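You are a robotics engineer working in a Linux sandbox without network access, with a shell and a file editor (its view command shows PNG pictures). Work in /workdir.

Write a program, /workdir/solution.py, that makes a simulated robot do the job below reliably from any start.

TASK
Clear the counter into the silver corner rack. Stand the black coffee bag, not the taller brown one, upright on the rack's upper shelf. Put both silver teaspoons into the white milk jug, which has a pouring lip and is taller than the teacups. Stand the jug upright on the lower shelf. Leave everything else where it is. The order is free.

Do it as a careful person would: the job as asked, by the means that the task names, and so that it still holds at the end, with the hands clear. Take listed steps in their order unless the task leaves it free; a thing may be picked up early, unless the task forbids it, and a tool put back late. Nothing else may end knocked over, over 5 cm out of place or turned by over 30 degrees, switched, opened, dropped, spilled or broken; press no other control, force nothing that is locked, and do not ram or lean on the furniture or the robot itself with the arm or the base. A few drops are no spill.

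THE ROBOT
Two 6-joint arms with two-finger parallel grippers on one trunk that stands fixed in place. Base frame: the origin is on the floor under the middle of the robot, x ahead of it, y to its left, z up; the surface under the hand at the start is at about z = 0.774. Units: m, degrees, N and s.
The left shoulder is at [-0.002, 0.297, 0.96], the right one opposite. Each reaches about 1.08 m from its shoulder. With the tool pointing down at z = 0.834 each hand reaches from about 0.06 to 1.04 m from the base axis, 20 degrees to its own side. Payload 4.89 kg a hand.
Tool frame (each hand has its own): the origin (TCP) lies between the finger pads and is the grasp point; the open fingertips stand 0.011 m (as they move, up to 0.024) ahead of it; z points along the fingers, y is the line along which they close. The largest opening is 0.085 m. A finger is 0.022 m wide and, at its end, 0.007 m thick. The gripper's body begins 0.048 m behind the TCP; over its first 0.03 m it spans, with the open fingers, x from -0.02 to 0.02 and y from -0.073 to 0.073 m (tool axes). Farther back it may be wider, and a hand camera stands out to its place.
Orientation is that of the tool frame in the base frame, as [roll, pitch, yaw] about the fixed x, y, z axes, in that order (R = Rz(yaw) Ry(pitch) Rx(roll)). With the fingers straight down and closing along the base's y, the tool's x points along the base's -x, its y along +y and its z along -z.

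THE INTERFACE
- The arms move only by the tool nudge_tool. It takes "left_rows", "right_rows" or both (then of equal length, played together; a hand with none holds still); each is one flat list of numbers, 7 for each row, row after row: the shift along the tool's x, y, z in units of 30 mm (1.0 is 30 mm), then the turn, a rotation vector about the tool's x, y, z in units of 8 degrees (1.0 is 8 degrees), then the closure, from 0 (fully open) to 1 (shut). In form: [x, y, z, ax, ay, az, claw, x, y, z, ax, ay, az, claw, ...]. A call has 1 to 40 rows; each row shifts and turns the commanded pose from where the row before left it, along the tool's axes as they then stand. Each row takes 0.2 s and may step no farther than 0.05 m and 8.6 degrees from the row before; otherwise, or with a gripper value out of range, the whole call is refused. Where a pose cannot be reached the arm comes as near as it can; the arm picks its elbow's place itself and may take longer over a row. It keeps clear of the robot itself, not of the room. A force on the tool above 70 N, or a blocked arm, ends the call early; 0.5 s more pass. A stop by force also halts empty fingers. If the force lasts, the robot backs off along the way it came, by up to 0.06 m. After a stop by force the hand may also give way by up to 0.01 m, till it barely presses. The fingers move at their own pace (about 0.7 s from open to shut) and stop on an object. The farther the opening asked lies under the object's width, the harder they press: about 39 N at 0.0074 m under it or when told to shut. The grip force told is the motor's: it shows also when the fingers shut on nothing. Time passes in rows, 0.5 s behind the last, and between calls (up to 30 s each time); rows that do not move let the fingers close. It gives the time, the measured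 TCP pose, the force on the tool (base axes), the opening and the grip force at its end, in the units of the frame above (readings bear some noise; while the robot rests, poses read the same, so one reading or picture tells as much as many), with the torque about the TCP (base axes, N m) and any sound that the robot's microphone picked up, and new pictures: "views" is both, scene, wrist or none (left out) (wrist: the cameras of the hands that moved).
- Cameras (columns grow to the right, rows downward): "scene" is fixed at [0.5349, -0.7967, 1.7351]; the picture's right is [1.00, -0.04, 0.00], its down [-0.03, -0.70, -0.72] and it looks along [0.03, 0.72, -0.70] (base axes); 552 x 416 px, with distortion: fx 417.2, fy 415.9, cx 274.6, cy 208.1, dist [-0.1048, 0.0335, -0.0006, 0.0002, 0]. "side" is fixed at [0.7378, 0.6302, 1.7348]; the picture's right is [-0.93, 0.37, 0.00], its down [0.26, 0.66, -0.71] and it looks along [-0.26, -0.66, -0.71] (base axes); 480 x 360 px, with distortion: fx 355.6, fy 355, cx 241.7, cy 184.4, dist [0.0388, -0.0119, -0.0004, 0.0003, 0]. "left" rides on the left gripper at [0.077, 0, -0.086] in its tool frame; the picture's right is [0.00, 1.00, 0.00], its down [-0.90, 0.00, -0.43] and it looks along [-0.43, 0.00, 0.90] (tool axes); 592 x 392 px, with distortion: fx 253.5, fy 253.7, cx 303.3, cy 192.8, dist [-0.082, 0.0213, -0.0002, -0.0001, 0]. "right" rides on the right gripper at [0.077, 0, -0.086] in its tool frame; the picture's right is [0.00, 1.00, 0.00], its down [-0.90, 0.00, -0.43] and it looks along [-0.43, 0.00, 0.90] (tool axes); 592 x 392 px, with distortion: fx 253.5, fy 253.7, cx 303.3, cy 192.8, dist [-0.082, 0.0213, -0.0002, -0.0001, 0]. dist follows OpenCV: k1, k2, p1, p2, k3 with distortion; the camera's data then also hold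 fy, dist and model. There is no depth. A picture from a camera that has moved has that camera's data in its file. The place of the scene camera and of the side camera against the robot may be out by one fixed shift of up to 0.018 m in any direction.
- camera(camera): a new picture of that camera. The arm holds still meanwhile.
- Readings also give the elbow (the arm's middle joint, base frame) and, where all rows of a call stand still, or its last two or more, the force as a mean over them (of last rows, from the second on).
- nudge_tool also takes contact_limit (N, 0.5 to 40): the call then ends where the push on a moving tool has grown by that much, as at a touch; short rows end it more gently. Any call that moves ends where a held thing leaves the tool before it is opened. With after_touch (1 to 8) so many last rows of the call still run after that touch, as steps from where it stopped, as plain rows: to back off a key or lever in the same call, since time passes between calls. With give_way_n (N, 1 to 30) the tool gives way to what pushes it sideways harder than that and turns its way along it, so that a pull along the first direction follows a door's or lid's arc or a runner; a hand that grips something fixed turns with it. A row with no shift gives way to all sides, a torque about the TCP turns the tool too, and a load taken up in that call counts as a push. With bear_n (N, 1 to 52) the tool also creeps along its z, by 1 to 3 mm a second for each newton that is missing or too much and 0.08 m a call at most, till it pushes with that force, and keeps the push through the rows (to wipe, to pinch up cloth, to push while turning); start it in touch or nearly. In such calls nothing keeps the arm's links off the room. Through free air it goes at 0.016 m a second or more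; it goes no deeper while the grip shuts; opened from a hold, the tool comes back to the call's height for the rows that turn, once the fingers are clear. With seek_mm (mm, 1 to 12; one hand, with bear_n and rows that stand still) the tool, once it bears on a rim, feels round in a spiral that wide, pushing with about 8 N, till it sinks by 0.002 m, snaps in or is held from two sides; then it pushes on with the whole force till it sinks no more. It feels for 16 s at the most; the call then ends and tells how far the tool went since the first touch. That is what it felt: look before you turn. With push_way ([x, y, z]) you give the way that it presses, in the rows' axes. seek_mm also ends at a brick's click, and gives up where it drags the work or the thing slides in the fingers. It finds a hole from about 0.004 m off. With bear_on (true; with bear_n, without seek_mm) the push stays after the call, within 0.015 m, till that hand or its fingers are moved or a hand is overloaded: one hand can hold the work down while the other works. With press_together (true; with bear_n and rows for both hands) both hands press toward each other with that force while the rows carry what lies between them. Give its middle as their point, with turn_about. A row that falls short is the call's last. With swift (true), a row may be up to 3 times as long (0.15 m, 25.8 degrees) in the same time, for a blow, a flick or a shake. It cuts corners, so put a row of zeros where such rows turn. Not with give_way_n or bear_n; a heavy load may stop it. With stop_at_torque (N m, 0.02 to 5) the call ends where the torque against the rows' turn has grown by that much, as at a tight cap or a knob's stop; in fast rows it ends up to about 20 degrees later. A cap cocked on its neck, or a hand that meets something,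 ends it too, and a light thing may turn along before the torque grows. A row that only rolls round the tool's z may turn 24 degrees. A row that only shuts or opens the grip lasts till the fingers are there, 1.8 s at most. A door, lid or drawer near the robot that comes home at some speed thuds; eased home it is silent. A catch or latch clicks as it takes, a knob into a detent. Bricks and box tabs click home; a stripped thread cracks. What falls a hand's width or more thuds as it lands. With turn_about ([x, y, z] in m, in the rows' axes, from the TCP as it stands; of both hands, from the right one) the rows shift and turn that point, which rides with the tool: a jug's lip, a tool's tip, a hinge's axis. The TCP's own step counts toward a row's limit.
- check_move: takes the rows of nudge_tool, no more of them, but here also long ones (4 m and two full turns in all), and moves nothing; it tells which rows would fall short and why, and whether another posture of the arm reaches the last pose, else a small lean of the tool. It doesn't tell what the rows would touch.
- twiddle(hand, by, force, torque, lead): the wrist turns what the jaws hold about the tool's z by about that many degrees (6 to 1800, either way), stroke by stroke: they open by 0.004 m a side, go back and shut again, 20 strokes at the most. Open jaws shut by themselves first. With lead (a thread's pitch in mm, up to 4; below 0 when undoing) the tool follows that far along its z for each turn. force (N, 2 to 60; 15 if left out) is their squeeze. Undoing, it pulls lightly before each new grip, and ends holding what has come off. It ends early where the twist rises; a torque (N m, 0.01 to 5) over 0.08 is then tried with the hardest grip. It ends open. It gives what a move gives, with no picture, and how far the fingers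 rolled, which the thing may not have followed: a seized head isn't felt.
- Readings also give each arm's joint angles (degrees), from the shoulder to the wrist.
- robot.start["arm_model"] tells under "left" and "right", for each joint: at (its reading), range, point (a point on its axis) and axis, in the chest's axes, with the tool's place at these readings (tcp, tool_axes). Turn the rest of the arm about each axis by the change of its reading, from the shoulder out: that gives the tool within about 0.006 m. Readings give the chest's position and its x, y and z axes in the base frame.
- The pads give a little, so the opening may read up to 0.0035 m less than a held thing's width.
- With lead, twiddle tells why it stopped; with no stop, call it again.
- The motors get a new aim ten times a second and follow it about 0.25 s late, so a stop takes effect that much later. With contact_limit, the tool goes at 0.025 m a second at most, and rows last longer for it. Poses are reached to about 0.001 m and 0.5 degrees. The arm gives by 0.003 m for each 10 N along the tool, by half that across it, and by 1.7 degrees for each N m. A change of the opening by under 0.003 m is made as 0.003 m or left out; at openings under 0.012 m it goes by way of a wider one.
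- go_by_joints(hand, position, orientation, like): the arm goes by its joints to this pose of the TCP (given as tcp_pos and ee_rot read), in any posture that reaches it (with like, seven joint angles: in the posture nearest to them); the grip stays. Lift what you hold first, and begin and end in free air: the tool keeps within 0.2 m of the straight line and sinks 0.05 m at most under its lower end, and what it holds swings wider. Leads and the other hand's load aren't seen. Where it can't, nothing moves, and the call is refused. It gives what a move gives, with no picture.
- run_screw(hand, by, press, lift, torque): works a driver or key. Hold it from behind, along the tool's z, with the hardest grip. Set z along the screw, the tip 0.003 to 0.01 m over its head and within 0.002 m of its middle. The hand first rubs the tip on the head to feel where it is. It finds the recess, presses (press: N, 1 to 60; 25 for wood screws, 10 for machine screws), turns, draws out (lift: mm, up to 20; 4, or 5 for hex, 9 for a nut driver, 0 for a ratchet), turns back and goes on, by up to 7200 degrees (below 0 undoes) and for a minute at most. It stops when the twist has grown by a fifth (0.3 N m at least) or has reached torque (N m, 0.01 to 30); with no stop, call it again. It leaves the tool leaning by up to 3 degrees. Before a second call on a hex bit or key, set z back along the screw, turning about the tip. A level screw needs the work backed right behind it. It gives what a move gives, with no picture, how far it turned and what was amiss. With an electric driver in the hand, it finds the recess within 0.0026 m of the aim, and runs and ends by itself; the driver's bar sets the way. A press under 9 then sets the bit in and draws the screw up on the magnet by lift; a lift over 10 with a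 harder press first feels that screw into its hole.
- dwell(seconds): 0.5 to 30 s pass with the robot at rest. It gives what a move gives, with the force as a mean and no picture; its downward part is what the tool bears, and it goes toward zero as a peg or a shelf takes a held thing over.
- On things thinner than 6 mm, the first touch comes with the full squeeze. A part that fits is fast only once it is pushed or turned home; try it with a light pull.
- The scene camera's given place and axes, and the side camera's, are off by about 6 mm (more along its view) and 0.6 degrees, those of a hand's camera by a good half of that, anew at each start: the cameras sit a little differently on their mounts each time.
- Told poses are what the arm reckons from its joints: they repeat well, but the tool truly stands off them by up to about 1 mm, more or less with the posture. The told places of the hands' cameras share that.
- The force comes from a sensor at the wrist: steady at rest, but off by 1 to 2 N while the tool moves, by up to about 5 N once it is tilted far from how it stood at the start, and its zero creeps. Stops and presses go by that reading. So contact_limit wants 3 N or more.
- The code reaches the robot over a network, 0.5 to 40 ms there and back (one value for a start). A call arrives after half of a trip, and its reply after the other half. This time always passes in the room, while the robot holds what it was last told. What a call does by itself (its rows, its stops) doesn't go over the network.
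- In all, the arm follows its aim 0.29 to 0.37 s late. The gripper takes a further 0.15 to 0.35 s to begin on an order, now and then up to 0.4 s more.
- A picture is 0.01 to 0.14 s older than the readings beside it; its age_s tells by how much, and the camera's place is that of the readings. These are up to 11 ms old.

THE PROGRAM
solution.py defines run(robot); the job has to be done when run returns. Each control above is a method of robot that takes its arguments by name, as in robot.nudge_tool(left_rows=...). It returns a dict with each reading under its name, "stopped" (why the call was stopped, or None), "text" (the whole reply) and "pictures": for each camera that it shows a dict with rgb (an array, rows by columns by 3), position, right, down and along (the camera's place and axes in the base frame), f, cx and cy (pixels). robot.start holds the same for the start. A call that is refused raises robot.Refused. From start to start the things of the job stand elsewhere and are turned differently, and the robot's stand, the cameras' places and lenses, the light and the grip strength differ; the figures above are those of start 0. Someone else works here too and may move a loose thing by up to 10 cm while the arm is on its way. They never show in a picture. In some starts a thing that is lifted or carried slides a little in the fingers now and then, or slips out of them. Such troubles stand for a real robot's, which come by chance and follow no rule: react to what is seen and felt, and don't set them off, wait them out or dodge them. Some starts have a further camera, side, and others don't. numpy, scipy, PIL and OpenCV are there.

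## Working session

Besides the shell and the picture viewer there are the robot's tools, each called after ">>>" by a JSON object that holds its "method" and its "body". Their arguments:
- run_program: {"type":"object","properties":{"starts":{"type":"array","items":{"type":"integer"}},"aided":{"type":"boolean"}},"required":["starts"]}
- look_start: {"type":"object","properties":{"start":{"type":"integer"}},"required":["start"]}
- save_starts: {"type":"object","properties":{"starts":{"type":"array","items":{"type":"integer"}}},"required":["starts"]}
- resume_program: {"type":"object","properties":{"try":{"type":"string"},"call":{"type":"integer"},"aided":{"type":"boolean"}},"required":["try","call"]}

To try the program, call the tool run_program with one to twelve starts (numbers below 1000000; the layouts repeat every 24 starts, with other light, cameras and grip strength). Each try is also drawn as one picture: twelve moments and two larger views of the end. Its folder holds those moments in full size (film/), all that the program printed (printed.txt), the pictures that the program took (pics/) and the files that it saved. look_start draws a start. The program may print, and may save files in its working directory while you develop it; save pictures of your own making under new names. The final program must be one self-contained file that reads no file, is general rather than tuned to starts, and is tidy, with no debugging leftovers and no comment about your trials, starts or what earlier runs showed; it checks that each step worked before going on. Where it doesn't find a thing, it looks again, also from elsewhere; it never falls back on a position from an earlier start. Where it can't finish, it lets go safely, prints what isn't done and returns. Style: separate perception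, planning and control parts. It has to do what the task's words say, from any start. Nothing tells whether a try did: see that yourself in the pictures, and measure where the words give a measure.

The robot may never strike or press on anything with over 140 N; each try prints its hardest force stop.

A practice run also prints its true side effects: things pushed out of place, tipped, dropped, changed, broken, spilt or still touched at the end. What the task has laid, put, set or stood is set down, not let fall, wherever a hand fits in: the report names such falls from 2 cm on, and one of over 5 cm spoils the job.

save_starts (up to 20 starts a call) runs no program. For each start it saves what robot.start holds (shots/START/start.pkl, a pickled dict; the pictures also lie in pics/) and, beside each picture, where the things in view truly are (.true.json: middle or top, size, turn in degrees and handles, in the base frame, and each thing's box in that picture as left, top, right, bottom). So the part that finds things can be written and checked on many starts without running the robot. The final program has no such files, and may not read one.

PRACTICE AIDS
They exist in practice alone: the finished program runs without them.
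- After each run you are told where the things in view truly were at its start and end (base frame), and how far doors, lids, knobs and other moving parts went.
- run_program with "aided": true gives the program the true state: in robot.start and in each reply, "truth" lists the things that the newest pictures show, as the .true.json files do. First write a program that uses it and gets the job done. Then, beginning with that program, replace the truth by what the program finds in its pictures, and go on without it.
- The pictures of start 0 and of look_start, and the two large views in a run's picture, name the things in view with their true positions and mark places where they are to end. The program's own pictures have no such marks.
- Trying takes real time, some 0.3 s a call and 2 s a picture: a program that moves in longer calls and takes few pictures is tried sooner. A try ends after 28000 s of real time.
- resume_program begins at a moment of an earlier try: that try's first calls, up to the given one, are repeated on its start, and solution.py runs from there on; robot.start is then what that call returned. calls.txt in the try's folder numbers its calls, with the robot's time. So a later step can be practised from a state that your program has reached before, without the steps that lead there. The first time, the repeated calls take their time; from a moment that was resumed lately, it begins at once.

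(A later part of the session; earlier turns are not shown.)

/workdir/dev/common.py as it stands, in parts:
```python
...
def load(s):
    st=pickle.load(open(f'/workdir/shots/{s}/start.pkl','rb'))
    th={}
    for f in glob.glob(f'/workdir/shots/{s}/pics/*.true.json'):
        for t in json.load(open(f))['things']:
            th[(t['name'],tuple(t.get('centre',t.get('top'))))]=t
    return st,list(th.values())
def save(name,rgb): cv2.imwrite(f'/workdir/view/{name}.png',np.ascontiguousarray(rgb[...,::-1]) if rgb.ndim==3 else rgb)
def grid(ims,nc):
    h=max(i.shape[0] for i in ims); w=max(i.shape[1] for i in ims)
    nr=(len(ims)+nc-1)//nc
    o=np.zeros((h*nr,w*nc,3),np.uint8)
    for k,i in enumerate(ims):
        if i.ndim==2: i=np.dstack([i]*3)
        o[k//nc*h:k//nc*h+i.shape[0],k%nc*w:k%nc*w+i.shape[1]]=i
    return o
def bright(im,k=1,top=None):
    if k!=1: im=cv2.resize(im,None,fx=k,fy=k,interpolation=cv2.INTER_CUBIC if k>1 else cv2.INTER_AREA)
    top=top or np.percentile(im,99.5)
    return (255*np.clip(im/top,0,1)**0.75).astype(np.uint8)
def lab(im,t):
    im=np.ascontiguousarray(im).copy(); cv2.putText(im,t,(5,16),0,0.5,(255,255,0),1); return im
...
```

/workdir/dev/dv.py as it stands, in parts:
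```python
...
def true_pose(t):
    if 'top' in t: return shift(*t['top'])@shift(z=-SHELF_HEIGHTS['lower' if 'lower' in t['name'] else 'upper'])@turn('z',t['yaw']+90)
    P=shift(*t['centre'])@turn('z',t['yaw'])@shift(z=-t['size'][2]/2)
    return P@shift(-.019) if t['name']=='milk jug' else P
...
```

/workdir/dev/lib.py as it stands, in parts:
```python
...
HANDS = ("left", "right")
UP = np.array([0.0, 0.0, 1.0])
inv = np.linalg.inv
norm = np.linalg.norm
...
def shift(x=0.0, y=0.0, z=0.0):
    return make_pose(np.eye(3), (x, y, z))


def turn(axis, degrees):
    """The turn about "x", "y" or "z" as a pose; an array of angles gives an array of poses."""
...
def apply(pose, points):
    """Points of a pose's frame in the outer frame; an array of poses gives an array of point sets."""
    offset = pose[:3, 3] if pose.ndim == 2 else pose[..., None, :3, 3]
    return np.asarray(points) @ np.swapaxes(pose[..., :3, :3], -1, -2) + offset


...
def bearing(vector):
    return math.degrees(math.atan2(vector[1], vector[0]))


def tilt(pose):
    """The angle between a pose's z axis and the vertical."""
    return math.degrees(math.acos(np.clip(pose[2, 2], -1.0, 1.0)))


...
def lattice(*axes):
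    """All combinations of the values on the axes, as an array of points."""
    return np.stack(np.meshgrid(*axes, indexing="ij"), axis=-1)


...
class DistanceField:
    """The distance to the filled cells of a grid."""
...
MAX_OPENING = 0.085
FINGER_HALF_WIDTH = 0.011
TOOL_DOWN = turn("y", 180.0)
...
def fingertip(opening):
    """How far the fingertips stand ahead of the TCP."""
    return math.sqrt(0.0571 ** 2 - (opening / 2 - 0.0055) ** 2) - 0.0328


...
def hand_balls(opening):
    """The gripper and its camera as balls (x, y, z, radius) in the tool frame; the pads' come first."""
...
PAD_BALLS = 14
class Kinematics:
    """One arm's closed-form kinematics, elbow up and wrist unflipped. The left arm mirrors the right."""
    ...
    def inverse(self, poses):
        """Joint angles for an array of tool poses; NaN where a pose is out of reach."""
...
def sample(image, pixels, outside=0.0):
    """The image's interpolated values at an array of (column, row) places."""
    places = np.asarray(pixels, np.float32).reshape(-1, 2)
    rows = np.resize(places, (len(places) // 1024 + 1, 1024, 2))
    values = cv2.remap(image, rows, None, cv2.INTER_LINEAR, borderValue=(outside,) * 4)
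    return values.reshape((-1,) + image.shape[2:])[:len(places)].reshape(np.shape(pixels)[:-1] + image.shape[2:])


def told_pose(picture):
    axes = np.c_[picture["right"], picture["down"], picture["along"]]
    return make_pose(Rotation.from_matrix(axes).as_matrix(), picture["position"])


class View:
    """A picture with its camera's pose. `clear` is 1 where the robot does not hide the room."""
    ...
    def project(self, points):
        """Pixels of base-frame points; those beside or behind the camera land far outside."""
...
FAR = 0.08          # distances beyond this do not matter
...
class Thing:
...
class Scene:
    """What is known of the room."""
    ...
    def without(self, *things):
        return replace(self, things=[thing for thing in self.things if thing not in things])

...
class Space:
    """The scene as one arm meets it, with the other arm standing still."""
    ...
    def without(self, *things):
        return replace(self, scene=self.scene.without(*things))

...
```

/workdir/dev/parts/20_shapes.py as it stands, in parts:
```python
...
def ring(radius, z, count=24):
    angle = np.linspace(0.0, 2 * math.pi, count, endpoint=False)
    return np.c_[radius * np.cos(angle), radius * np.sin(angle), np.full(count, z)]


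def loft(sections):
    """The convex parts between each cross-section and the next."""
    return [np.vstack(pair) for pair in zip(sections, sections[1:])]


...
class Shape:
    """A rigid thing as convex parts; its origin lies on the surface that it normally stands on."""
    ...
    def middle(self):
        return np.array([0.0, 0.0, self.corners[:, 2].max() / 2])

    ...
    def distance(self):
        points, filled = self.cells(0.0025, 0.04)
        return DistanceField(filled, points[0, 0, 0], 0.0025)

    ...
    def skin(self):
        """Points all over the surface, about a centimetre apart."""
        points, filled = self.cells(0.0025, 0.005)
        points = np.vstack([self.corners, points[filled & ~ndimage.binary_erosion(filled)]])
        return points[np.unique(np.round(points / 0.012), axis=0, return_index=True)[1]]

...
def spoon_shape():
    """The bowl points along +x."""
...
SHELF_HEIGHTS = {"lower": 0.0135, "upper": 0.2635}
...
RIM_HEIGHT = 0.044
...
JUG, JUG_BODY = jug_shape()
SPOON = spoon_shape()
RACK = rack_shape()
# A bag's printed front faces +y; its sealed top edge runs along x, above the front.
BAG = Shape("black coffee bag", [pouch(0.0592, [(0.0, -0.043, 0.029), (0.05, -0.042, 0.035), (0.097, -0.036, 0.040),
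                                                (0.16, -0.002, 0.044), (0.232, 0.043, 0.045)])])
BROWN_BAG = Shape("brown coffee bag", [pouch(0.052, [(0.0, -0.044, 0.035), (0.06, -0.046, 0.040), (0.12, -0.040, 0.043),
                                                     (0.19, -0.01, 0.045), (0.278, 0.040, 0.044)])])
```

View /workdir/start0/pics/000_scene.png

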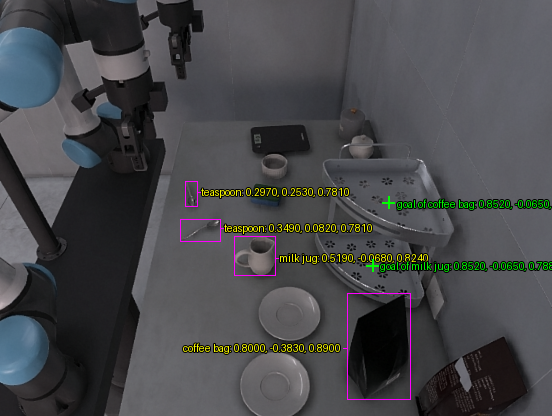

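```bash
cd /workdir; cat dev/common.py dev/dv.py dev/base0.py dev/ex1.py dev/t8.py; ls runs runs/003_start0 runs/003_start0/* | head -80; cat shots/0/*.true.json 2>/dev/null | head -c 3000; ls shots/0 shots/0/*
```

```text
import pickle, json, glob, numpy as np, cv2
def load(s):
    st=pickle.load(open(f'/workdir/shots/{s}/start.pkl','rb'))
    th={}
    for f in glob.glob(f'/workdir/shots/{s}/pics/*.true.json'):
        for t in json.load(open(f))['things']:
            th[(t['name'],tuple(t.get('centre',t.get('top'))))]=t
    return st,list(th.values())
def save(name,rgb): cv2.imwrite(f'/workdir/view/{name}.png',np.ascontiguousarray(rgb[...,::-1]) if rgb.ndim==3 else rgb)
def grid(ims,nc):
    h=max(i.shape[0] for i in ims); w=max(i.shape[1] for i in ims)
    nr=(len(ims)+nc-1)//nc
    o=np.zeros((h*nr,w*nc,3),np.uint8)
    for k,i in enumerate(ims):
        if i.ndim==2: i=np.dstack([i]*3)
        o[k//nc*h:k//nc*h+i.shape[0],k%nc*w:k%nc*w+i.shape[1]]=i
    return o
def bright(im,k=1,top=None):
    if k!=1: im=cv2.resize(im,None,fx=k,fy=k,interpolation=cv2.INTER_CUBIC if k>1 else cv2.INTER_AREA)
    top=top or np.percentile(im,99.5)
    return (255*np.clip(im/top,0,1)**0.75).astype(np.uint8)
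def lab(im,t):
    im=np.ascontiguousarray(im).copy(); cv2.putText(im,t,(5,16),0,0.5,(255,255,0),1); return im
np.set_printoptions(precision=4,suppress=True,linewidth=160)
from common import *
from lib import *
def true_pose(t):
    if 'top' in t: return shift(*t['top'])@shift(z=-SHELF_HEIGHTS['lower' if 'lower' in t['name'] else 'upper'])@turn('z',t['yaw']+90)
    P=shift(*t['centre'])@turn('z',t['yaw'])@shift(z=-t['size'][2]/2)
    return P@shift(-.019) if t['name']=='milk jug' else P
def draw(v,items,k=2,crop=None,pad=20):
    im=bright((v.colour*100).clip(0,255).astype(np.uint8),k); allp=[]
    for sh,P,col in items:
        if sh is RACK:
            for part in sh.parts:
                cv2.polylines(im,[cv2.convexHull(np.round((v.project(apply(P,part))+.5)*k-.5).astype(np.int32))],True,col,1)
            allp.append(v.project(apply(P,sh.corners))); continue
        o=outline(v,sh,P,3); px=v.project(apply(P,o.points)); allp.append(px)
        for p in px: cv2.circle(im,tuple(int(a) for a in np.round((p+.5)*k-.5)),1 if k>1.5 else 0,col,-1)
    if crop:
        px=np.vstack(allp).clip(0,v.grey.shape[::-1]); c=(px.min(0)+px.max(0))/2; r=(px.max(0)-px.min(0)).max()/2+pad; s=crop/(2*r*k)
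        im=cv2.warpAffine(im,np.array([[s,0,-(c[0]-r)*k*s],[0,s,-(c[1]-r)*k*s]]),(crop,crop),flags=cv2.INTER_LINEAR)
    return im
import math, pickle
import numpy as np, cv2
from scipy.spatial.transform import Rotation
def rot(axis,deg):
    return Rotation.from_euler(axis,deg,degrees=True).as_matrix()
def unit(v):
    v=np.asarray(v,float); return v/np.linalg.norm(v)
def pose(R=np.eye(3),p=(0,0,0)):
    T=np.eye(4); T[:3,:3]=R; T[:3,3]=p; return T
DOWN=np.diag([-1.,1,-1])
CAM_P=np.array([.077,0,-.086]); a=math.radians(25.6)
CAM_R=np.array([[0,1,0],[-math.cos(a),0,-math.sin(a)],[-math.sin(a),0,math.cos(a)]]).T
CAM=pose(CAM_R,CAM_P)
def look_pose(eye,target,right):
    z=unit(np.subtract(target,eye)); x=unit(np.array(right)-z*np.dot(right,z))
    return pose(np.c_[x,np.cross(z,x),z],eye)@np.linalg.inv(CAM)
def fk(side,q):
    s=1 if side=='right' else -1
    q1,q2,q3,q4,q5,q6=q; phi=q2+q3-q4; r=np.radians
    W=np.array([.425*np.sin(r(q2))+.392*np.sin(r(q2+q3))+.1*np.cos(r(phi)),.134,.425*np.cos(r(q2))+.392*np.cos(r(q2+q3))-.1*np.sin(r(phi))])
    R=rot('z',q1)@rot('y',phi)@rot('x',90-q5)@DOWN@rot('z',q6)
    p=rot('z',q1)@W+[.06,-.42,.96]+.242*R[:,2]
    M=np.diag([1,s,1]); return pose(M@R@M,M@p)
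def ik(side,T,flip=1):
    s=1 if side=='right' else -1; M=np.diag([1,s,1]); R=M@T[:3,:3]@M; p=M@T[:3,3]
    W=p-.242*R[:,2]-[.06,-.42,.96]; rho=np.hypot(*W[:2])
    if rho<.14: return None
    q1=np.degrees(np.arctan2(W[1],W[0])-np.arcsin(.134/rho)); A=rot('z',-q1)@R; z=A[:,2]
    q5=flip*np.degrees(np.arccos(z[1])); phi=np.arctan2(-z[0]*flip,-z[2]*flip)
    r=np.sqrt(rho**2-.134**2)-.1*np.cos(phi); h=W[2]+.1*np.sin(phi)
    c=(r*r+h*h-.425**2-.392**2)/(2*.425*.392)
    if abs(c)>1: return None
    q3=np.arccos(c); q2=np.arctan2(r,h)-np.arctan2(.392*np.sin(q3),.425+.392*c)
    q2,q3,phi=np.degrees([q2,q3,phi]); q4=(q2+q3-phi+76)%360-76
    B=(rot('y',phi)@rot('x',90-q5)@DOWN).T@A
    return np.array([q1,q2,q3,q4,q5,np.degrees(np.arctan2(B[1,0],B[0,0]))])
class Bot:
    def __init__(s,robot):
        s.r=robot; s.last=robot.start; s.claw={'left':0.,'right':0.}; s.log=[]
    def T(s,h): return pose(Rotation.from_euler('xyz',s.last[h+'_ee_rot'],degrees=True).as_matrix(),s.last[h+'_tcp_pos'])
    def q(s,h): return np.delete(s.last[h+'_joint angles'],2)
    def follow(s,h,poses,step=.04,turn=8,tag=None,hold=0,**kw):
        T=s.T(h); rows=[]
        for G in poses:
            rv=Rotation.from_matrix(T[:3,:3].T@G[:3,:3]).as_rotvec(degrees=True); d=G[:3,3]-T[:3,3]
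            n=max(1,math.ceil(max(np.linalg.norm(d)/step,np.linalg.norm(rv)/turn)))
            R=T[:3,:3]; dR=Rotation.from_rotvec(rv/n,degrees=True).as_matrix()
            for i in range(n):
                rows.append([*(R.T@d/n/.03),*(rv/n/8),s.claw[h]]); R=R@dR
            T=G
        rows+=[[0]*6+[s.claw[h]]]*hold
        for i in range(0,len(rows),40):
            s.last=s.r.nudge_tool(**{h+'_rows':[float(x) for r in rows[i:i+40] for x in r]},**kw)
            if s.last['stopped']: print('STOP',s.last['stopped']); break
        E=np.linalg.inv(T)@s.T(h)
        print(h,tag,'t',s.last['time'],'rows',len(rows),'p',s.last[h+'_tcp_pos'],'err',np.round(E[:3,3]*1000,1),np.round(Rotation.from_matrix(E[:3,:3]).as_rotvec(degrees=True),2),'q',s.q(h),'F',s.last[h+'_ft_force'],s.last[h+'_torque'],'open',s.last[h+'_opening'],s.last[h+'_grip_force'])
        return s.last['stopped']
    def joint(s,h,G,flip=1,**kw):
        q0=s.q(h); q1=ik(h,G,flip); n=int(np.abs(q1-q0).max()/6)+1
        return s.follow(h,[fk(h,q0+(q1-q0)*(i+1)/n) for i in range(n)],step=.048,turn=8.4,**kw)
    def grip(s,h,c): s.claw[h]=c; return s.follow(h,[],hold=1,tag='grip')
    def snap(s,cam,tag=''):
        r=s.r.camera(camera=cam); s.log.append(dict(tag=tag,cam=cam,pic=r['pictures'][cam],truth=r.get('truth'),read={k:v for k,v in s.last.items() if k not in('pictures','text')}))
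        return r
    def dump(s): pickle.dump(s.log,open('log.pkl','wb'))
def view(eye,tg,az=None):
    d=np.subtract(tg,eye)
    right=np.cross([0,0,1],d) if az is None else rot('z',az)@[0,1,0]
    C=look_pose(eye,tg,right)@CAM
    return C@pose(rot('x',-13))@np.linalg.inv(CAM)
VIEWS=[('rack',[.55,-.2,1.3],[.85,-.06,.88],None),('rack',[.76,-.13,1.36],[.85,-.07,1.04],215),('bag',[.79,-.39,1.22],[.8,-.383,.9],206),('rack',[.5,-.3,1.3],[.85,-.06,.88],None),('rack',[.55,-.25,1.1],[.85,-.06,.88],None),('rack',[.55,.05,1.1],[.85,-.06,.88],None),
            ('rack',[.62,-.18,1.05],[.85,-.07,.79],None),('bag',[.55,-.3,1.1],[.8,-.38,.88],None),('bag',[.53,-.515,1.03],[.8,-.383,.88],None),
            ('jug',[.53,-.065,1.05],[.535,-.065,.8],15),('jug',[.57,-.2,.93],[.535,-.065,.825],None),('jug',[.44,-.14,1.0],[.53,-.065,.83],None),('spoon',[.35,.08,.95],[.35,.08,.77],120),('spoon',[.39,.01,.89],[.35,.08,.78],None)]
def run(robot):
    b=Bot(robot)
    try:
        print(b.snap('right','home').keys())
        b.joint('right',pose(DOWN,[.55,-.1,1.1]))
        print(b.last['text'])
        b.joint('left',view([.33,.12,1.22],[.55,-.1,1.2]))
        for yaw in (-45,45):
            b.joint('right',pose(rot('z',yaw)@DOWN,[.55,-.1,1.1]))
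            for c in (0,.6,1):
                b.grip('right',c); b.snap('left',f'hand{yaw}_{c}')
                if yaw==45: b.snap('right',f'self{c}')
        b.grip('right',0)
        b.joint('left',pose(DOWN,[.37,.45,1.3]))
        b.joint('right',pose(DOWN,[.45,-.15,1.2]))
        for tag,eye,tg,az in VIEWS:
            G=view(eye,tg,az); q=ik('right',G)
            if q is None: continue
            b.joint('right',G,tag=tag,hold=2); b.snap('right',tag)
            if G[2,3]<.97: G[2,3]=.97; b.follow('right',[G])
        b.snap('scene'); b.snap('side')
    finally: b.dump()
from dv import *
import time
for s in range(40):
    st,th=load(s); t=time.time(); hv=[]
    for h in HANDS:
        p=st['pictures'][h]; T=make_pose(Rotation.from_euler('xyz',st[h+'_ee_rot'],degrees=True).as_matrix(),st[h+'_tcp_pos'])
        v=View(p,T@find_mount([p])); v.clear-=cv2.dilate(v.cover([apply(T,x) for x in hand_parts(.085)]),disc(3)); hv.append(v)
    fv=[View(st['pictures'][c],told_pose(st['pictures'][c])) for c in('scene',)]
    R=true_pose([t for t in th if 'lower' in t['name']][0]); r=find_rack(hv,fv)
    print(s,[round(gap(spot_rack(v),R)[0],3) for v in hv+fv] if 0 else '',None if r is None else (untwist(inv(R)@r)[[0,1,2,5]]*[1e3,1e3,1e3,1]).round(1),fit_rack(hv,R,.02)[1],round(time.time()-t,1),end=' |')
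save('a',bright(hv[0].colour*100*(.5+.5*hv[0].clear[...,None]),1.5))
runs/003_start0/calls.txt
runs/003_start0/film.png
runs/003_start0/log.pkl
runs/003_start0/printed.txt
runs/003_start0/solution.py

runs:
003_start0

runs/003_start0:
calls.txt
film
film.png
log.pkl
pics
printed.txt
solution.py

runs/003_start0/film:
00_0s.png
01_8s.png
02_18s.png
03_25s.png
04_41s.png
05_50s.png
06_63s.png
07_70s.png
08_81s.png
09_86s.png
10_91s.png
11_91s.png

runs/003_start0/pics:
000_left.json
000_left.png
000_right.json
000_right.png
000_scene.json
000_scene.png
000_side.json
000_side.png
001_right.json
001_right.png
007_left.json
007_left.png
010_left.json
010_left.png
012_left.json
012_left.png
016_left.json
016_left.png
017_right.json
017_right.png
019_left.json
019_left.png
020_right.json
020_right.png
022_left.json
022_left.png
023_right.json
023_right.png
030_right.json
030_right.png
033_right.json
033_right.png
035_right.json
035_right.png
038_right.json
038_right.png
040_right.json
040_right.png
043_right.json
043_right.png
045_right.json
045_right.png
048_right.json
048_right.png
050_right.json
050_right.png
053_right.json
shots/0/start.pkl

shots/0:
pics
start.pkl

shots/0/pics:
000_left.json
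000_left.png
000_left.true.json
000_right.json
000_right.png
000_right.true.json
000_scene.json
000_scene.png
000_scene.true.json
000_side.json
000_side.png
000_side.true.json
```

```bash
cd /workdir/dev; export OMP_NUM_THREADS=1 OPENBLAS_NUM_THREADS=1; cat > t9.py <<'E'
from dv import *
L=pickle.load(open('../runs/003_start0/log.pkl','rb'))
ims=[lab(bright(L[i]['pic']['rgb']),f"{i} {L[i]['tag']}") for i in (0,10,13,14,17,19,21,22,23)]
save('a',grid(ims,3))
print(L[14]['truth'])
E
python t9.py; cat ../shots/0/pics/000_scene.true.json; head -30 ../runs/003_start0/calls.txt | cut -c1-200; sed -n 1,30p ../runs/003_start0/printed.txt | cut -c1-260
```

```text
[{'name': 'coffee bag', 'centre': [0.8, -0.383, 0.89], 'size': [0.119, 0.092, 0.232], 'yaw': 26.0, 'tilt': 0, 'foot_top_z': [0.774, 1.006]}, {'name': 'corner rack upper shelf', 'top': [0.852, -0.065, 1.038], 'size': [0.17, 0.17], 'yaw': -91.0}, {'name': 'teaspoon', 'centre': [0.349, 0.082, 0.781], 'size': [0.14, 0.029, 0.014], 'yaw': 30.0, 'tilt': 0, 'foot_top_z': [0.774, 0.789], 'handles': [[0.332, 0.072, 0.781]]}, {'name': 'milk jug', 'centre': [0.519, -0.068, 0.824], 'size': [0.115, 0.075, 0.1], 'yaw': -165.0, 'tilt': 0, 'foot_top_z': [0.774, 0.874], 'handles': [[0.468, -0.082, 0.838]]}, {'name': 'teaspoon', 'centre': [0.297, 0.253, 0.781], 'size': [0.14, 0.029, 0.014], 'yaw': -74.0, 'tilt': 0, 'foot_top_z': [0.774, 0.789], 'handles': [[0.292, 0.271, 0.781]]}, {'name': 'corner rack lower shelf', 'top': [0.852, -0.065, 0.788], 'size': [0.17, 0.17], 'yaw': -91.0}, {'name': 'corner rack', 'centre': [0.829, -0.087, 0.95], 'size': [0.267, 0.266, 0.352], 'yaw': -91.0, 'tilt': 0, 'foot_top_z': [0.774, 1.126]}, {'name': 'saucer', 'centre': [0.607, -0.225, 0.785], 'size': [0.16, 0.16, 0.021], 'yaw': -91.0, 'tilt': 0, 'foot_top_z':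 [0.774, 0.795]}, {'name': 'saucer', 'centre': [0.563, -0.412, 0.785], 'size': [0.16, 0.16, 0.021], 'yaw': -51.0, 'tilt': 0, 'foot_top_z': [0.774, 0.795]}]
{"time_s": 0.0, "things": [{"name": "coffee bag", "centre": [0.8, -0.383, 0.89], "size": [0.119, 0.092, 0.232], "yaw": 26.0, "tilt": 0, "foot_top_z": [0.774, 1.006], "box": [347, 293, 410, 399]}, {"name": "corner rack upper shelf", "top": [0.852, -0.065, 1.038], "size": [0.17, 0.17], "yaw": -91.0}, {"name": "teaspoon", "centre": [0.349, 0.082, 0.781], "size": [0.14, 0.029, 0.014], "yaw": 30.0, "tilt": 0, "foot_top_z": [0.774, 0.789], "handles": [[0.332, 0.072, 0.781]], "box": [180, 219, 220, 241]}, {"name": "milk jug", "centre": [0.519, -0.068, 0.824], "size": [0.115, 0.075, 0.1], "yaw": -165.0, "tilt": 0, "foot_top_z": [0.774, 0.874], "handles": [[0.468, -0.082, 0.838]], "box": [234, 236, 275, 275]}, {"name": "teaspoon", "centre": [0.297, 0.253, 0.781], "size": [0.14, 0.029, 0.014], "yaw": -74.0, "tilt": 0, "foot_top_z": [0.774, 0.789], "handles": [[0.292, 0.271, 0.781]], "box": [185, 181, 197, 206]}, {"name": "corner rack lower shelf", "top": [0.852, -0.065, 0.788], "size": [0.17, 0.17], "yaw": -91.0}]}1 0.0 s camera
2 3.1 s nudge_tool
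3 7.6 s nudge_tool
4 9.9 s nudge_tool
5 10.7 s nudge_tool
6 10.7 s camera
7 12.6 s nudge_tool
8 12.6 s camera
9 14.1 s nudge_tool
10 14.1 s camera
11 17.9 s nudge_tool
12 19.8 s nudge_tool
13 19.8 s camera
14 19.8 s camera
15 21.3 s nudge_tool
16 21.3 s camera
17 21.4 s camera
18 22.8 s nudge_tool
19 22.9 s camera
20 22.9 s camera
21 24.7 s nudge_tool
22 29.4 s nudge_tool
23 31.7 s nudge_tool
24 34.0 s nudge_tool
25 34.0 s camera
26 40.8 s nudge_tool
27 40.9 s camera
28 43.5 s nudge_tool
29 43.6 s camera
30 50.5 s nudge_tool
dict_keys(['stopped', 'text', 'taken', 'truth', 'pictures'])
right None t 3.1 rows 12 p [0.5495, -0.0995, 1.1001] err [ 0.5  0.5 -0.1] [-0. -0.  0.] q [20.  10.7 84.5 95.2 90.  20. ] F [-0.4, -0.1, 0.3] [0.0, -0.06, -0.01] open 0.0852 0.1
time: 3.1
left_tcp_pos: [0.3712, 0.1134, 1.3065]
left_ee_rot: [-180.0, 0.1, 180.0]
left_ft_force: [0.1, -0.1, 0.0]
left_torque: [0.03, 0.01, -0.02]
left_opening: 0.0852
left_grip_force: 0.0
left_joint angles: [26.7, -5.4, 0.0, 70.4, 65.1, 90.0, 26.7]
left_elbow: [0.0211, 0.432, 1.3831]
right_tcp_pos: [0.5495, -0.0995, 1.1001]
right_ee_rot: [180.0, 0.0, 180.0]
right_ft_force: [-0.4, -0.1, 0.3]
right_torque: [0.0, -0.06, -0.01]
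right_opening: 0.0852
right_grip_force: 0.1
right_joint angles: [20.0, 10.7, 0.0, 84.5, 95.2, 90.0, 20.0]
right_elbow: [0.1319, -0.3859, 1.3778]
right joints allow a turn about the tool's z of: [150.0, -190.0]
chest position: [0.0001, 0.0, 0.9601]
chest axes: [[1.0, 0.0, 0.0], [0.0, 1.0, 0.0], [0.0, 0.0, 1.0]]
left None t 7.6 rows 19 p [0.4038, 0.0463, 1.2697] err [0.1 0.1 0.2] [-0.28  0.02 -0.14] q [ 20.6 -23.  129.1 178.3  66.9  -7.1] F [-2.6, -1.6, 2.7] [0.31, 0.14, 0.39] open 0.0852 0.0
right None t 9.9 rows 8 p [0.5502, -0.0997, 1.1] err [0.1 0.4 0. ] [ 0.  -0.  -0.1] q [19.9 10.8 84.4 95.2 90.  64.8] F [-0.5, 0.0, -0.5] [-0.01, -0.07, 0.01] open 0.0852 0.0
right grip t 10.7 rows 1 p [0.5502, -0.0997, 1.1] err [0. 0. 0.] [-0.  -0.  -0.1] q [19.9 10.8 84.4 95.2 90.  64.7] F [-0.3, 0.2, -0.4] [-0.05, -0.04, 0.01] open 0.0852 0.1
right grip t 12.6 rows 1 p [0.5502, -0.0997, 1.1] err [0. 0. 0.] [-0.  0.  0.] q [19.9 10.8 84.4 95.2 90.  64.7] F [-0.5, 0.1, -0.5] [-0.03, -0.07, 0.02] open 0.0343 0.1
right grip t 14.1 rows 1 p [0.5502, -0.0997, 1.1] err [0. 0. 0.] [-0.  0.  0.] q [19.9 10.8 84.4 95.2 90.  64.7] F [-0.5, 0.0, -0.4] [-0.03, -0.06, 0.02] open 0.0 31.2
right None t 17.9 rows 15 p [0.5501, -0.1002, 1.1] err [ 0.1 -0.2  0. ] [ 0.  -0.1  0.1] q [ 19.9  10.7  84.5  95.3  89.9 -25.1] F [-0.4, 0.1, -0.3] [-0.02, -0.07, 0.0] open 0.0 31.2
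right grip t 19.8 rows 1 p [0.5501, -0.1002, 1.1] err [-0.  0.  0.] [-0.   0.  -0.1] q [ 19.9  10.7  84.5  95.3  89.9 -25.1] F [-0.3, 0.1, -0.2] [-0.02, -0.06, 0.01] open 0.0852 0.0
right grip t 21.3 rows 1 p [0.5501, -0.1002, 1.1] err [-0. -0.  0.] [ 0.  0. -0.] q [ 19.9  10.7  84.5  95.3  89.9 -25.1] F [-0.3, 0.2, -0.4] [-0.04, -0.07, -0.01] open 0.034 0.1
```

View /workdir/view/a.png

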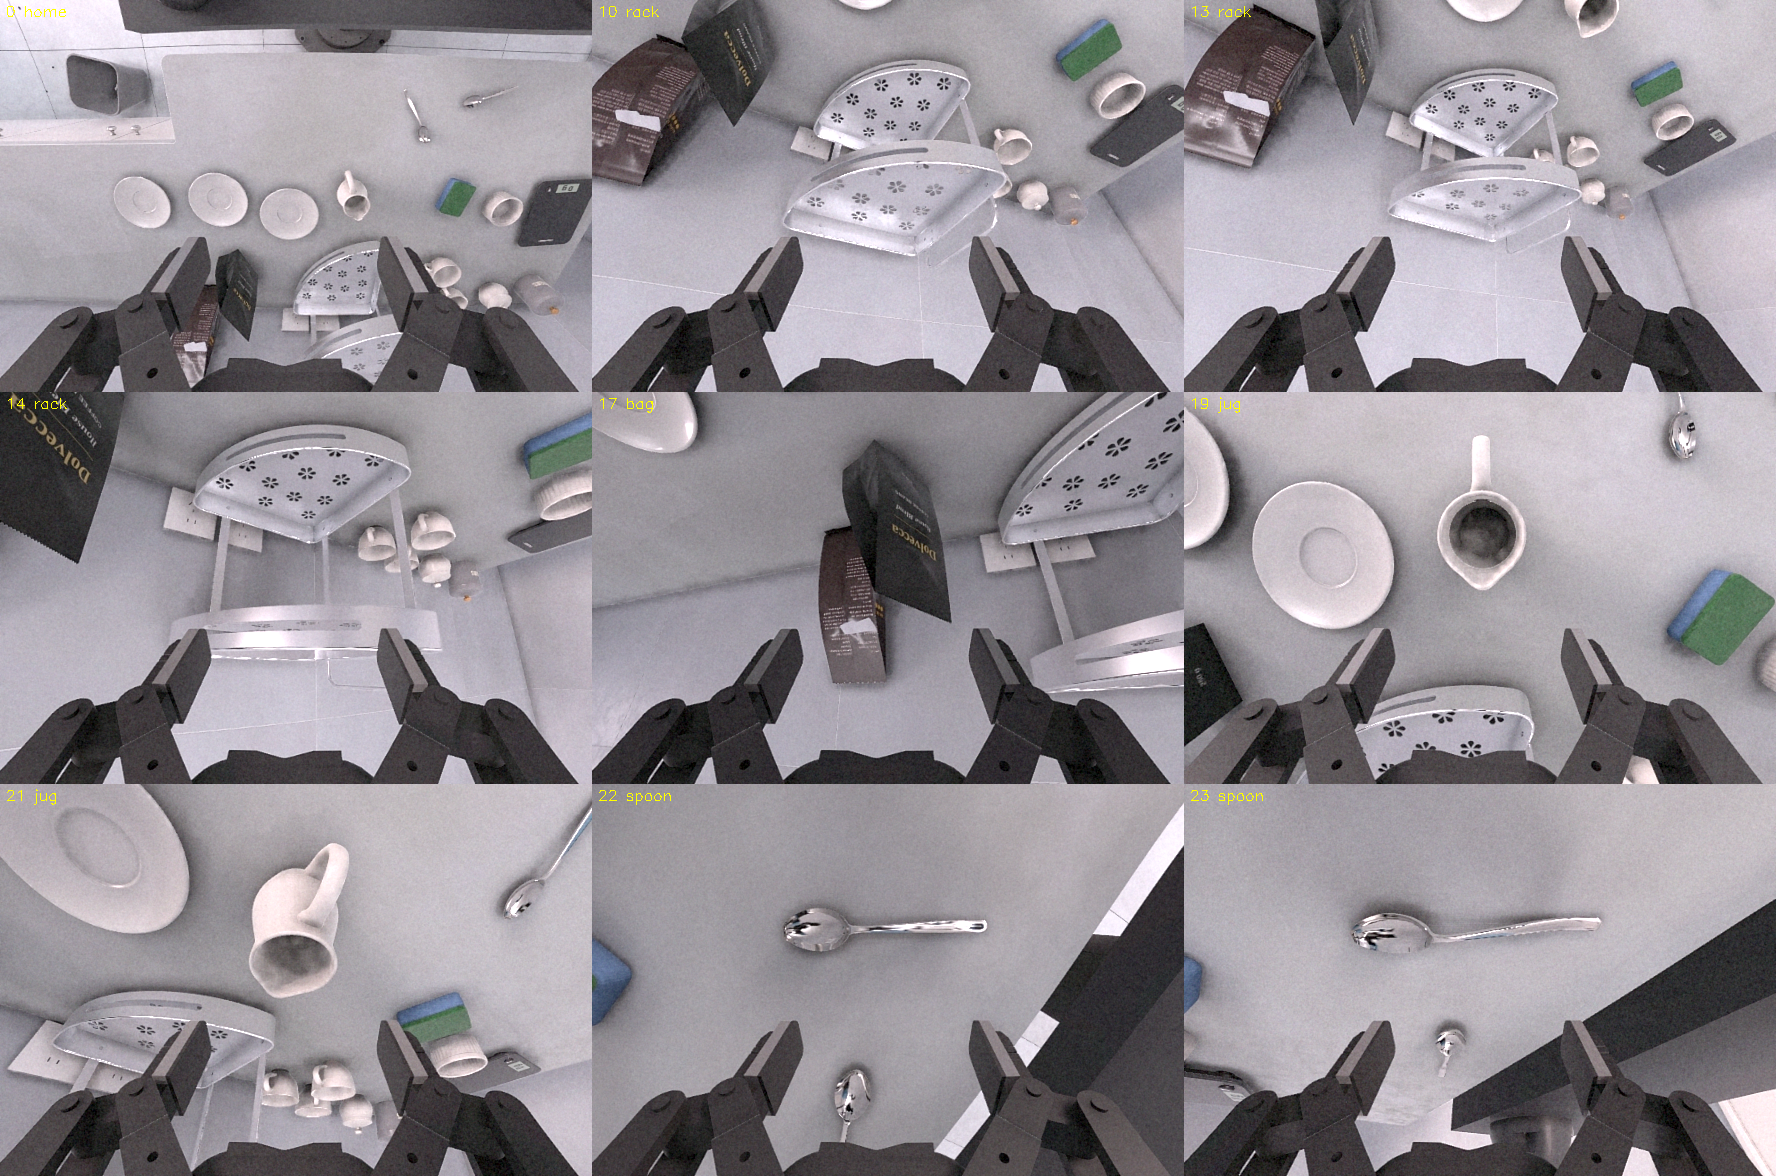

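```bash
cd /workdir/dev; export OMP_NUM_THREADS=1 OPENBLAS_NUM_THREADS=1; cat > t9.py <<'E'
from dv import *
L=pickle.load(open('../runs/003_start0/log.pkl','rb'))
R=true_pose([t for t in L[14]['truth'] if 'lower' in t['name']][0])
ims=[]
for i in (13,14,24,22):
    p=L[i]['pic']; v=View(p,told_pose(p)); im=bright(p['rgb'],1.5)
    def line(a,b,c):
        px=v.project(apply(R,np.linspace(a,b,40)))
        for q in px: cv2.circle(im,tuple(int(x) for x in (q+.5)*1.5),1,c,-1)
    line((.143,.76,0),(.143,.76,.8),(255,0,0)); line((.143,1.0,0),(.143,1.0,.8),(0,255,0));line((.143,1.3,0),(.143,1.3,.8),(0,0,255))
    line((.143,.76,0),(-.645,.76,0),(255,0,0))
    ims.append(im)
save('a',grid(ims,2))
E
python t9.py
```

```text
(no output)
```

View /workdir/view/a.png

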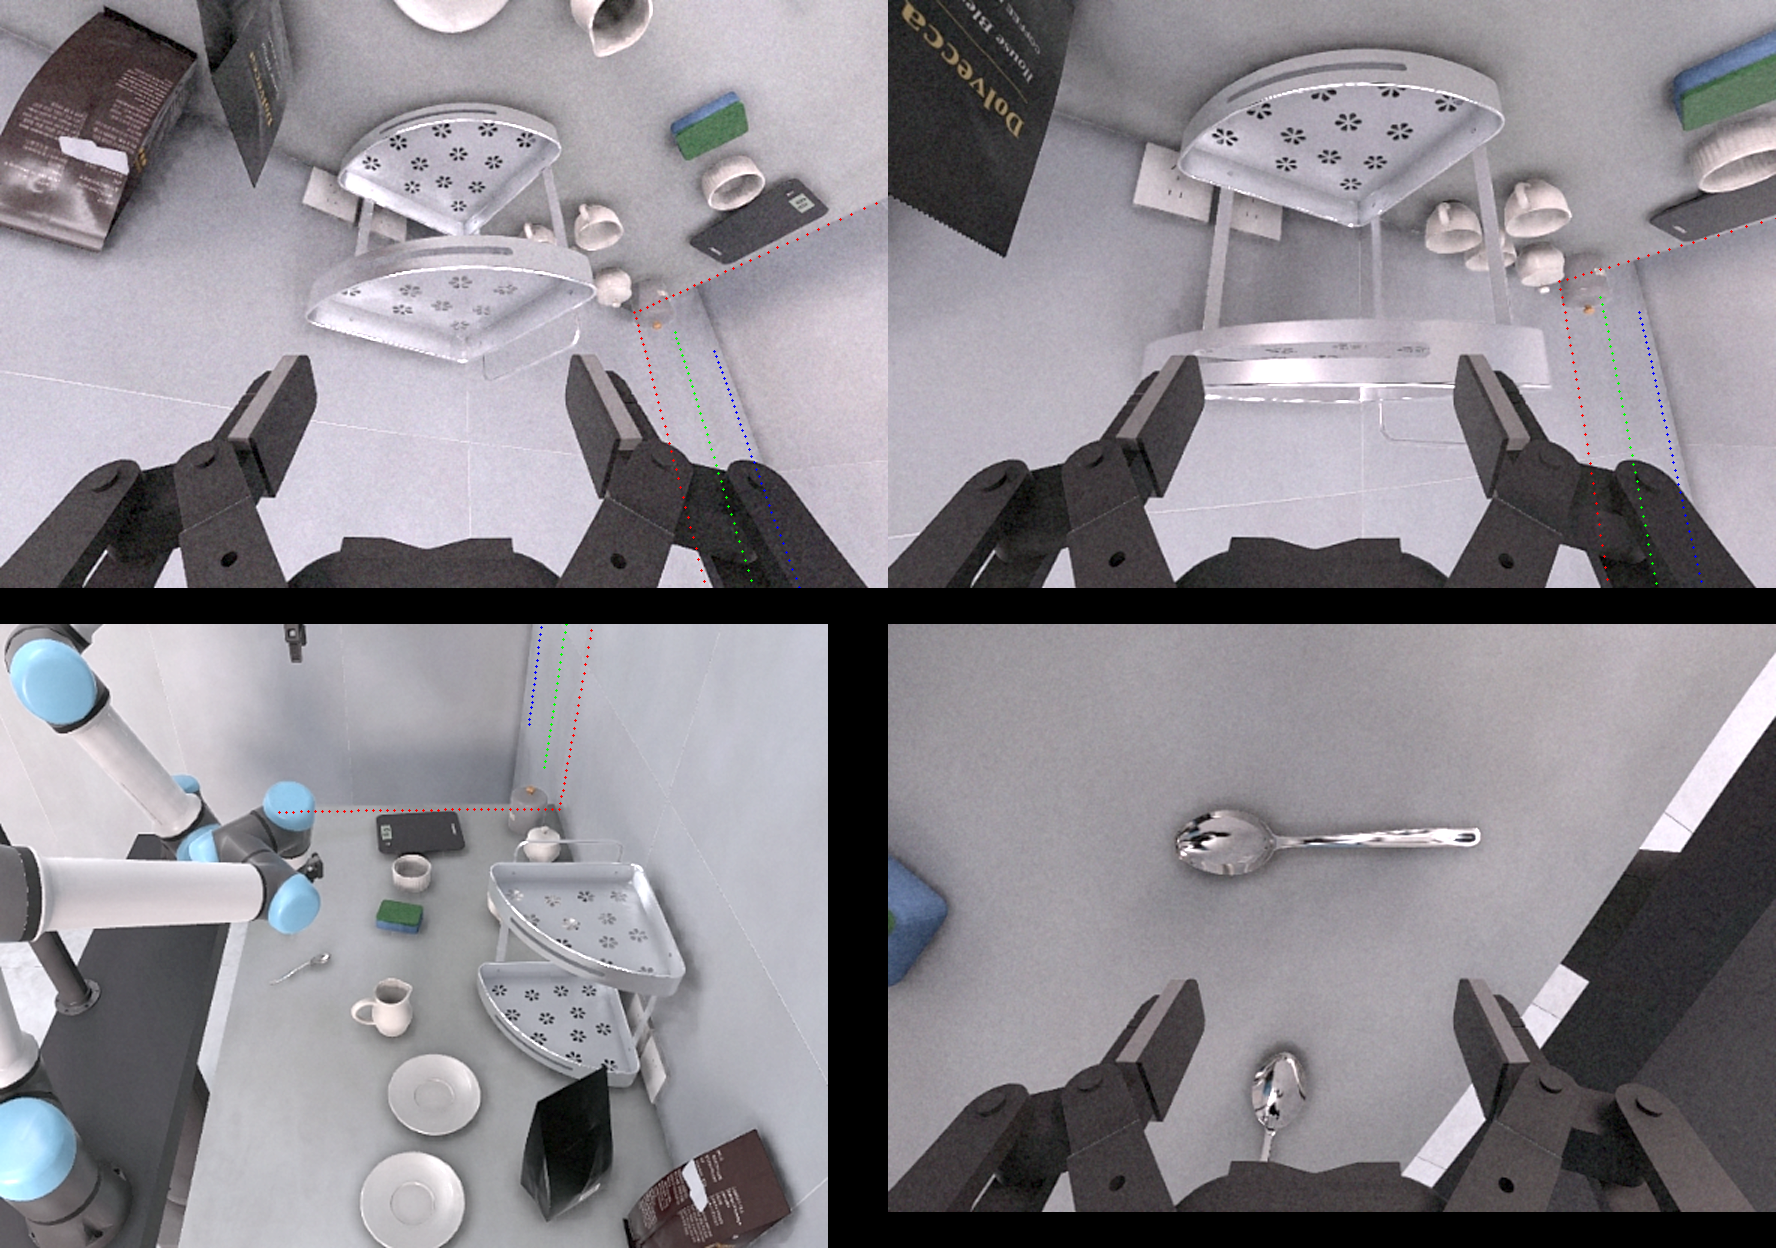

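```bash
cd /workdir/dev; export OMP_NUM_THREADS=1 OPENBLAS_NUM_THREADS=1
python - <<'E'
import re
p='parts/20_shapes.py'; s=open(p).read()
s=s.replace('SPOON = spoon_shape()\n','FULL_JUG = Shape("milk jug", JUG.parts + loft([ring(0.026, 0.097), ring(0.034, 0.143)]))   # with room for the spoons\nSPOON = spoon_shape()\n')
open(p,'w').write(s)
E
cat > parts/55_transfers.py <<'E'


# =============================================================================
# Planning: grips, places and transfers
# =============================================================================

LEAST_ROOM = 0.004
BACK_OFF = 0.09     # how far behind a grip the hand stops to look


@dataclass
class Grips:
    """Ways to hold a thing, as tool poses in its frame."""
    poses: np.ndarray
    costs: np.ndarray
    width: float      # the opening once the fingers have shut
    opening: float    # the opening on the way in

    def __getitem__(self, keep):
        return replace(self, poses=self.poses[keep], costs=self.costs[keep])

    def fitting(self, shape):
        """Those grips for which the thing fits into the open hand."""
        balls = hand_balls(self.opening)[PAD_BALLS:]
        return self[(shape.distance(apply(self.poses, balls[:, :3])) - balls[:, 3]).min(1) > 0.003]


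@dataclass
class Places:
    """Poses in which a thing is taken or left, each with the shifts by which it is carried clear."""
    poses: np.ndarray
    costs: np.ndarray
    ways: np.ndarray

    def __getitem__(self, keep):
        return Places(self.poses[keep], self.costs[keep], self.ways[keep])


def columns(rows):
    return [np.array(column) for column in zip(*rows)]


def bag_grips():
    """Pinches on the wedge under the sealed top, with the fingertips over the bag's middle."""
    rows = []
    for skew, slant, roll, depth, aside in itertools.product((-12, -6, 0, 6, 12), range(-70, 71, 10), (0, 180), (0.042, 0.03), (0.0, 0.01)):
        wedge = shift(*BAG_TOP) @ turn("x", skew - 15.0)
        tips = wedge @ shift(aside * np.sign(slant), 0.0, -depth) @ turn("y", slant) @ TOOL_DOWN @ turn("z", roll)
        rows.append((tips @ shift(z=-fingertip(0.02)), (skew / 8) ** 2 + (slant / 70) ** 2 + 60 * (0.042 - depth) + 80 * aside))
    return Grips(*columns(rows), width=0.024, opening=0.06).fitting(BAG)


def jug_grips():
    """Grips on the body from the side, with the handle pointing away from the hand."""
    rows = []
    for yaw, pitch, roll, height in itertools.product(range(-45, 46, 15), (22, 30, 38, 50, 62), (0, 180), (0.05, 0.064, 0.078)):
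        pose = shift(z=height) @ turn("z", yaw) @ turn("y", 90 + pitch) @ turn("z", roll)
        rows.append((pose, (yaw / 50) ** 2 + 30 * abs(height - 0.064)))
    return Grips(*columns(rows), width=0.068, opening=MAX_OPENING).fitting(FULL_JUG)


def spoon_grips():
    """Pinches on the handle, leaning over its end, with the camera on the bowl's side."""
    rows = []
    for lean, along in itertools.product((5, 15, 25, 35), (-0.035, -0.043)):
        corner = shift(along, 0.0, 0.001) @ turn("y", -lean) @ turn("x", 180.0)
        rows.append((corner @ shift(FINGER_HALF_WIDTH, 0.0, -fingertip(0.008)), ((lean - 20) / 20) ** 2 + 50 * (along + 0.043)))
    return Grips(*columns(rows), width=0.008, opening=0.03)


def on_counter(poses, costs=0.0):
    poses = np.reshape(poses, (-1, 4, 4))
    return Places(poses, np.zeros(len(poses)) + costs, np.tile([0 * UP, 0.07 * UP], (len(poses), 1, 1)))


def on_shelf(rack, level, shape):
    """Upright poses on a shelf; things come down onto the upper one and in over the rim to the lower."""
    over = (RIM_HEIGHT + 0.022) * UP
    outward = [rack[:3, :3] @ turn("z", yaw)[:3, 0] for yaw in (205, 225, 245)]
    ways = [[0 * UP, over]] if level == "upper" else [[0 * UP, over, over + 0.19 * way] for way in outward]
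    rows = []
    for x, y, yaw, way in itertools.product((-0.036, -0.018, 0.0), (-0.036, -0.018, 0.0), range(0, 360, 15), ways):
        rows.append((rack @ shift(x, y, SHELF_HEIGHTS[level]) @ turn("z", yaw), 15 * math.hypot(x, y), way))
    return Places(*columns(rows))


def in_jug(jug):
    """Poses of a spoon that stands on its bowl in the jug, with its stem through the middle of the neck."""
    rows = []
    for yaw, lean in itertools.product(range(0, 360, 10), (0, 5, 10)):
        pose = jug @ shift(z=0.085) @ turn("z", yaw) @ turn("y", 90 - lean) @ shift(0.005, 0.0, -0.006)
        rows.append((pose, abs(lean - 5) / 20, [0 * UP, -0.115 * pose[:3, 0]]))
    return Places(*columns(rows))


def crowding(room):
    """The cost of a clearance."""
    return np.where(room > LEAST_ROOM, (0.02 / np.maximum(room, LEAST_ROOM)) ** 2, np.inf)


def way_samples(ways):
    """Shifts along each way, sample by sample."""
    legs = zip(np.moveaxis(ways, 1, 0), np.moveaxis(ways, 1, 0)[1:])
    return np.concatenate([np.linspace(a, b, math.ceil(norm(b - a, axis=1).max() / 0.035) + 1)[1:] for a, b in legs])


def fitting_places(scene, shape, places):
    """The places to which the thing itself can be brought, with the cost of how tight that is."""
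    points = apply(places.poses, shape.skin)
    room = scene.distance(points[:, shape.skin[:, 2] > 0.03]).min(1)
    for offset in way_samples(places.ways):
        keep = room > LEAST_ROOM
        room[keep] = np.minimum(room[keep], scene.distance(points[keep] + offset[keep, None]).min(1))
    return replace(places, costs=places.costs + crowding(room))[room > LEAST_ROOM]


def access(space, grips, places):
    """For each place and grip, the cost of reaching there with open fingers and of carrying the thing clear."""
    tools = places.poses[:, None] @ grips.poses
    room, strain = np.full(tools.shape[:2], FAR), np.zeros(tools.shape[:2])
    stops = [(back, 0 * places.ways[:, 0], grips.opening) for back in np.linspace(0.0, BACK_OFF, 4)]
    stops += [(0.0, offset, grips.width) for offset in way_samples(places.ways)] if len(tools) else []
    for back, offset, opening in stops:
        keep = np.nonzero(room > LEAST_ROOM)
        poses = tools[keep] @ shift(z=-back)
        poses[:, :3, 3] += offset[keep[0]]
        joints = space.arm.inverse(poses)
        room[keep] = np.minimum(room[keep], space.room(joints, opening))
        strain[keep] = np.fmax(strain[keep], space.arm.strain(joints))
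    return places.costs[:, None] + crowding(room) + 2 * strain
E
python - <<'E'
p='/workdir/dev/parts/20_shapes.py'; s=open(p).read()
s=s.replace('BAG = Shape("black','BAG_TOP = (0.0, 0.044, 0.232)\nBAG = Shape("black',1)
open(p,'w').write(s)
E
cat >> dv.py <<'E'
CLUT=[(-.24,-.16,.08,.021),(-.28,-.35,.08,.021),(-.27,-.57,.08,.021),(-.30,.28,.055,.03),(-.27,.42,.045,.046),(-.25,.6,.11,.025),(0,.3,.1,.062),(.03,.46,.05,.08)]
def true_scene(th,tall=None):
    rack=true_pose([t for t in th if 'lower' in t['name']][0]); z=rack[2,3]
    T={'rack':Thing(RACK,rack),'brown':Thing(BROWN_BAG,rack@shift(.088,-.435)@turn('z',-90)),'spoons':[]}
    for t in th:
        if t['name']=='coffee bag' and t['size'][2]<.25: T['bag']=Thing(BAG,true_pose(t))
        if t['name']=='milk jug': T['jug']=Thing(FULL_JUG,true_pose(t))
        if t['name']=='teaspoon': T['spoons'].append(Thing(SPOON,true_pose(t)))
    P=lattice(np.arange(.1,1.3,.005),np.arange(-.9,.9,.005),z+np.arange(0,.2,.005)); Q=apply(inv(rack),P); f=np.zeros(P.shape[:3],bool)
    for x,y,r,h in CLUT: f|=(np.hypot(Q[...,0]-x,Q[...,1]-y)<r)&(Q[...,2]<(tall or h))
    return Scene(z,rack@shift(.143),[T[k] for k in('rack','brown','bag','jug') if k in T]+T['spoons'],DistanceField(f,P[0,0,0],.005)),T
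E
cat > t10.py <<'E'
from dv import *
import time,sys
t=time.time(); G={'bag':bag_grips(),'jug':jug_grips(),'spoon':spoon_grips()}; print({k:len(g.poses) for k,g in G.items()},time.time()-t,len(BAG.skin),len(FULL_JUG.skin),len(SPOON.skin)); RACK.distance; print(time.time()-t)
for s in map(int,sys.argv[1:]):
    st,th=load(s); sc,T=true_scene(th)
    K={h:Kinematics(h,st['arm_model'][h],shift(*st['chest position'])) for h in HANDS}
    if s==0: c,r=K['left'].balls(np.zeros(6),.08); print(len(r),r)
    for name,thing in [('bag',T['bag'])]+[('spoon',x) for x in T['spoons']]+[('jug',T['jug'])]:
        t=time.time(); g=G[name]; s2=sc.without(thing)
        if name=='spoon':
            T['jug'].shape=JUG; pl=in_jug(T['jug'].pose)
        else:
            T['jug'].shape=FULL_JUG
            pl=fitting_places(s2,thing.shape,on_shelf(T['rack'].pose,'upper' if name=='bag' else 'lower',thing.shape))
        t1=time.time()-t; out=[]
        for h in HANDS:
            sp=Space(s2,K[h]); a=access(sp,g,on_counter(thing.pose))[0]+g.costs; k=np.argsort(a)[:60]; k=k[np.isfinite(a[k])]
            if not len(k): out.append(h+' nopick'); continue
            b=access(sp,g[k],pl); c=b+a[k]; i,j=np.unravel_index(c.argmin(),c.shape); tool=pl.poses[i]@g.poses[k[j]]
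            out.append(f"{h} pick {a[k[j]]:.1f} place {b[i,j]:.1f}({pl.costs[i]:.1f}) pitch {tilt(tool)-90:.0f} az {bearing(tool[:3,2]):.0f} cam {'up' if tool[2,0]>0 else 'down'} h {g.poses[k[j]][2,3]:.3f}")
        print(s,name,len(pl.poses),*out,f'{t1:.1f} {time.time()-t:.1f}s',sep=' | ')
        if name=='bag': thing.pose=T['rack'].pose@shift(z=.2635)
        if name=='spoon': sc=s2
E
python t10.py 0 1 2
```

```text
Traceback (most recent call last):
  File "/workdir/dev/t10.py", line 3, in <module>
    t=time.time(); G={'bag':bag_grips(),'jug':jug_grips(),'spoon':spoon_grips()}; print({k:len(g.poses) for k,g in G.items()},time.time()-t,len(BAG.skin),len(FULL_JUG.skin),len(SPOON.skin)); RACK.distance; print(time.time()-t)
                            ^^^^^^^^^
NameError: name 'bag_grips' is not defined
```

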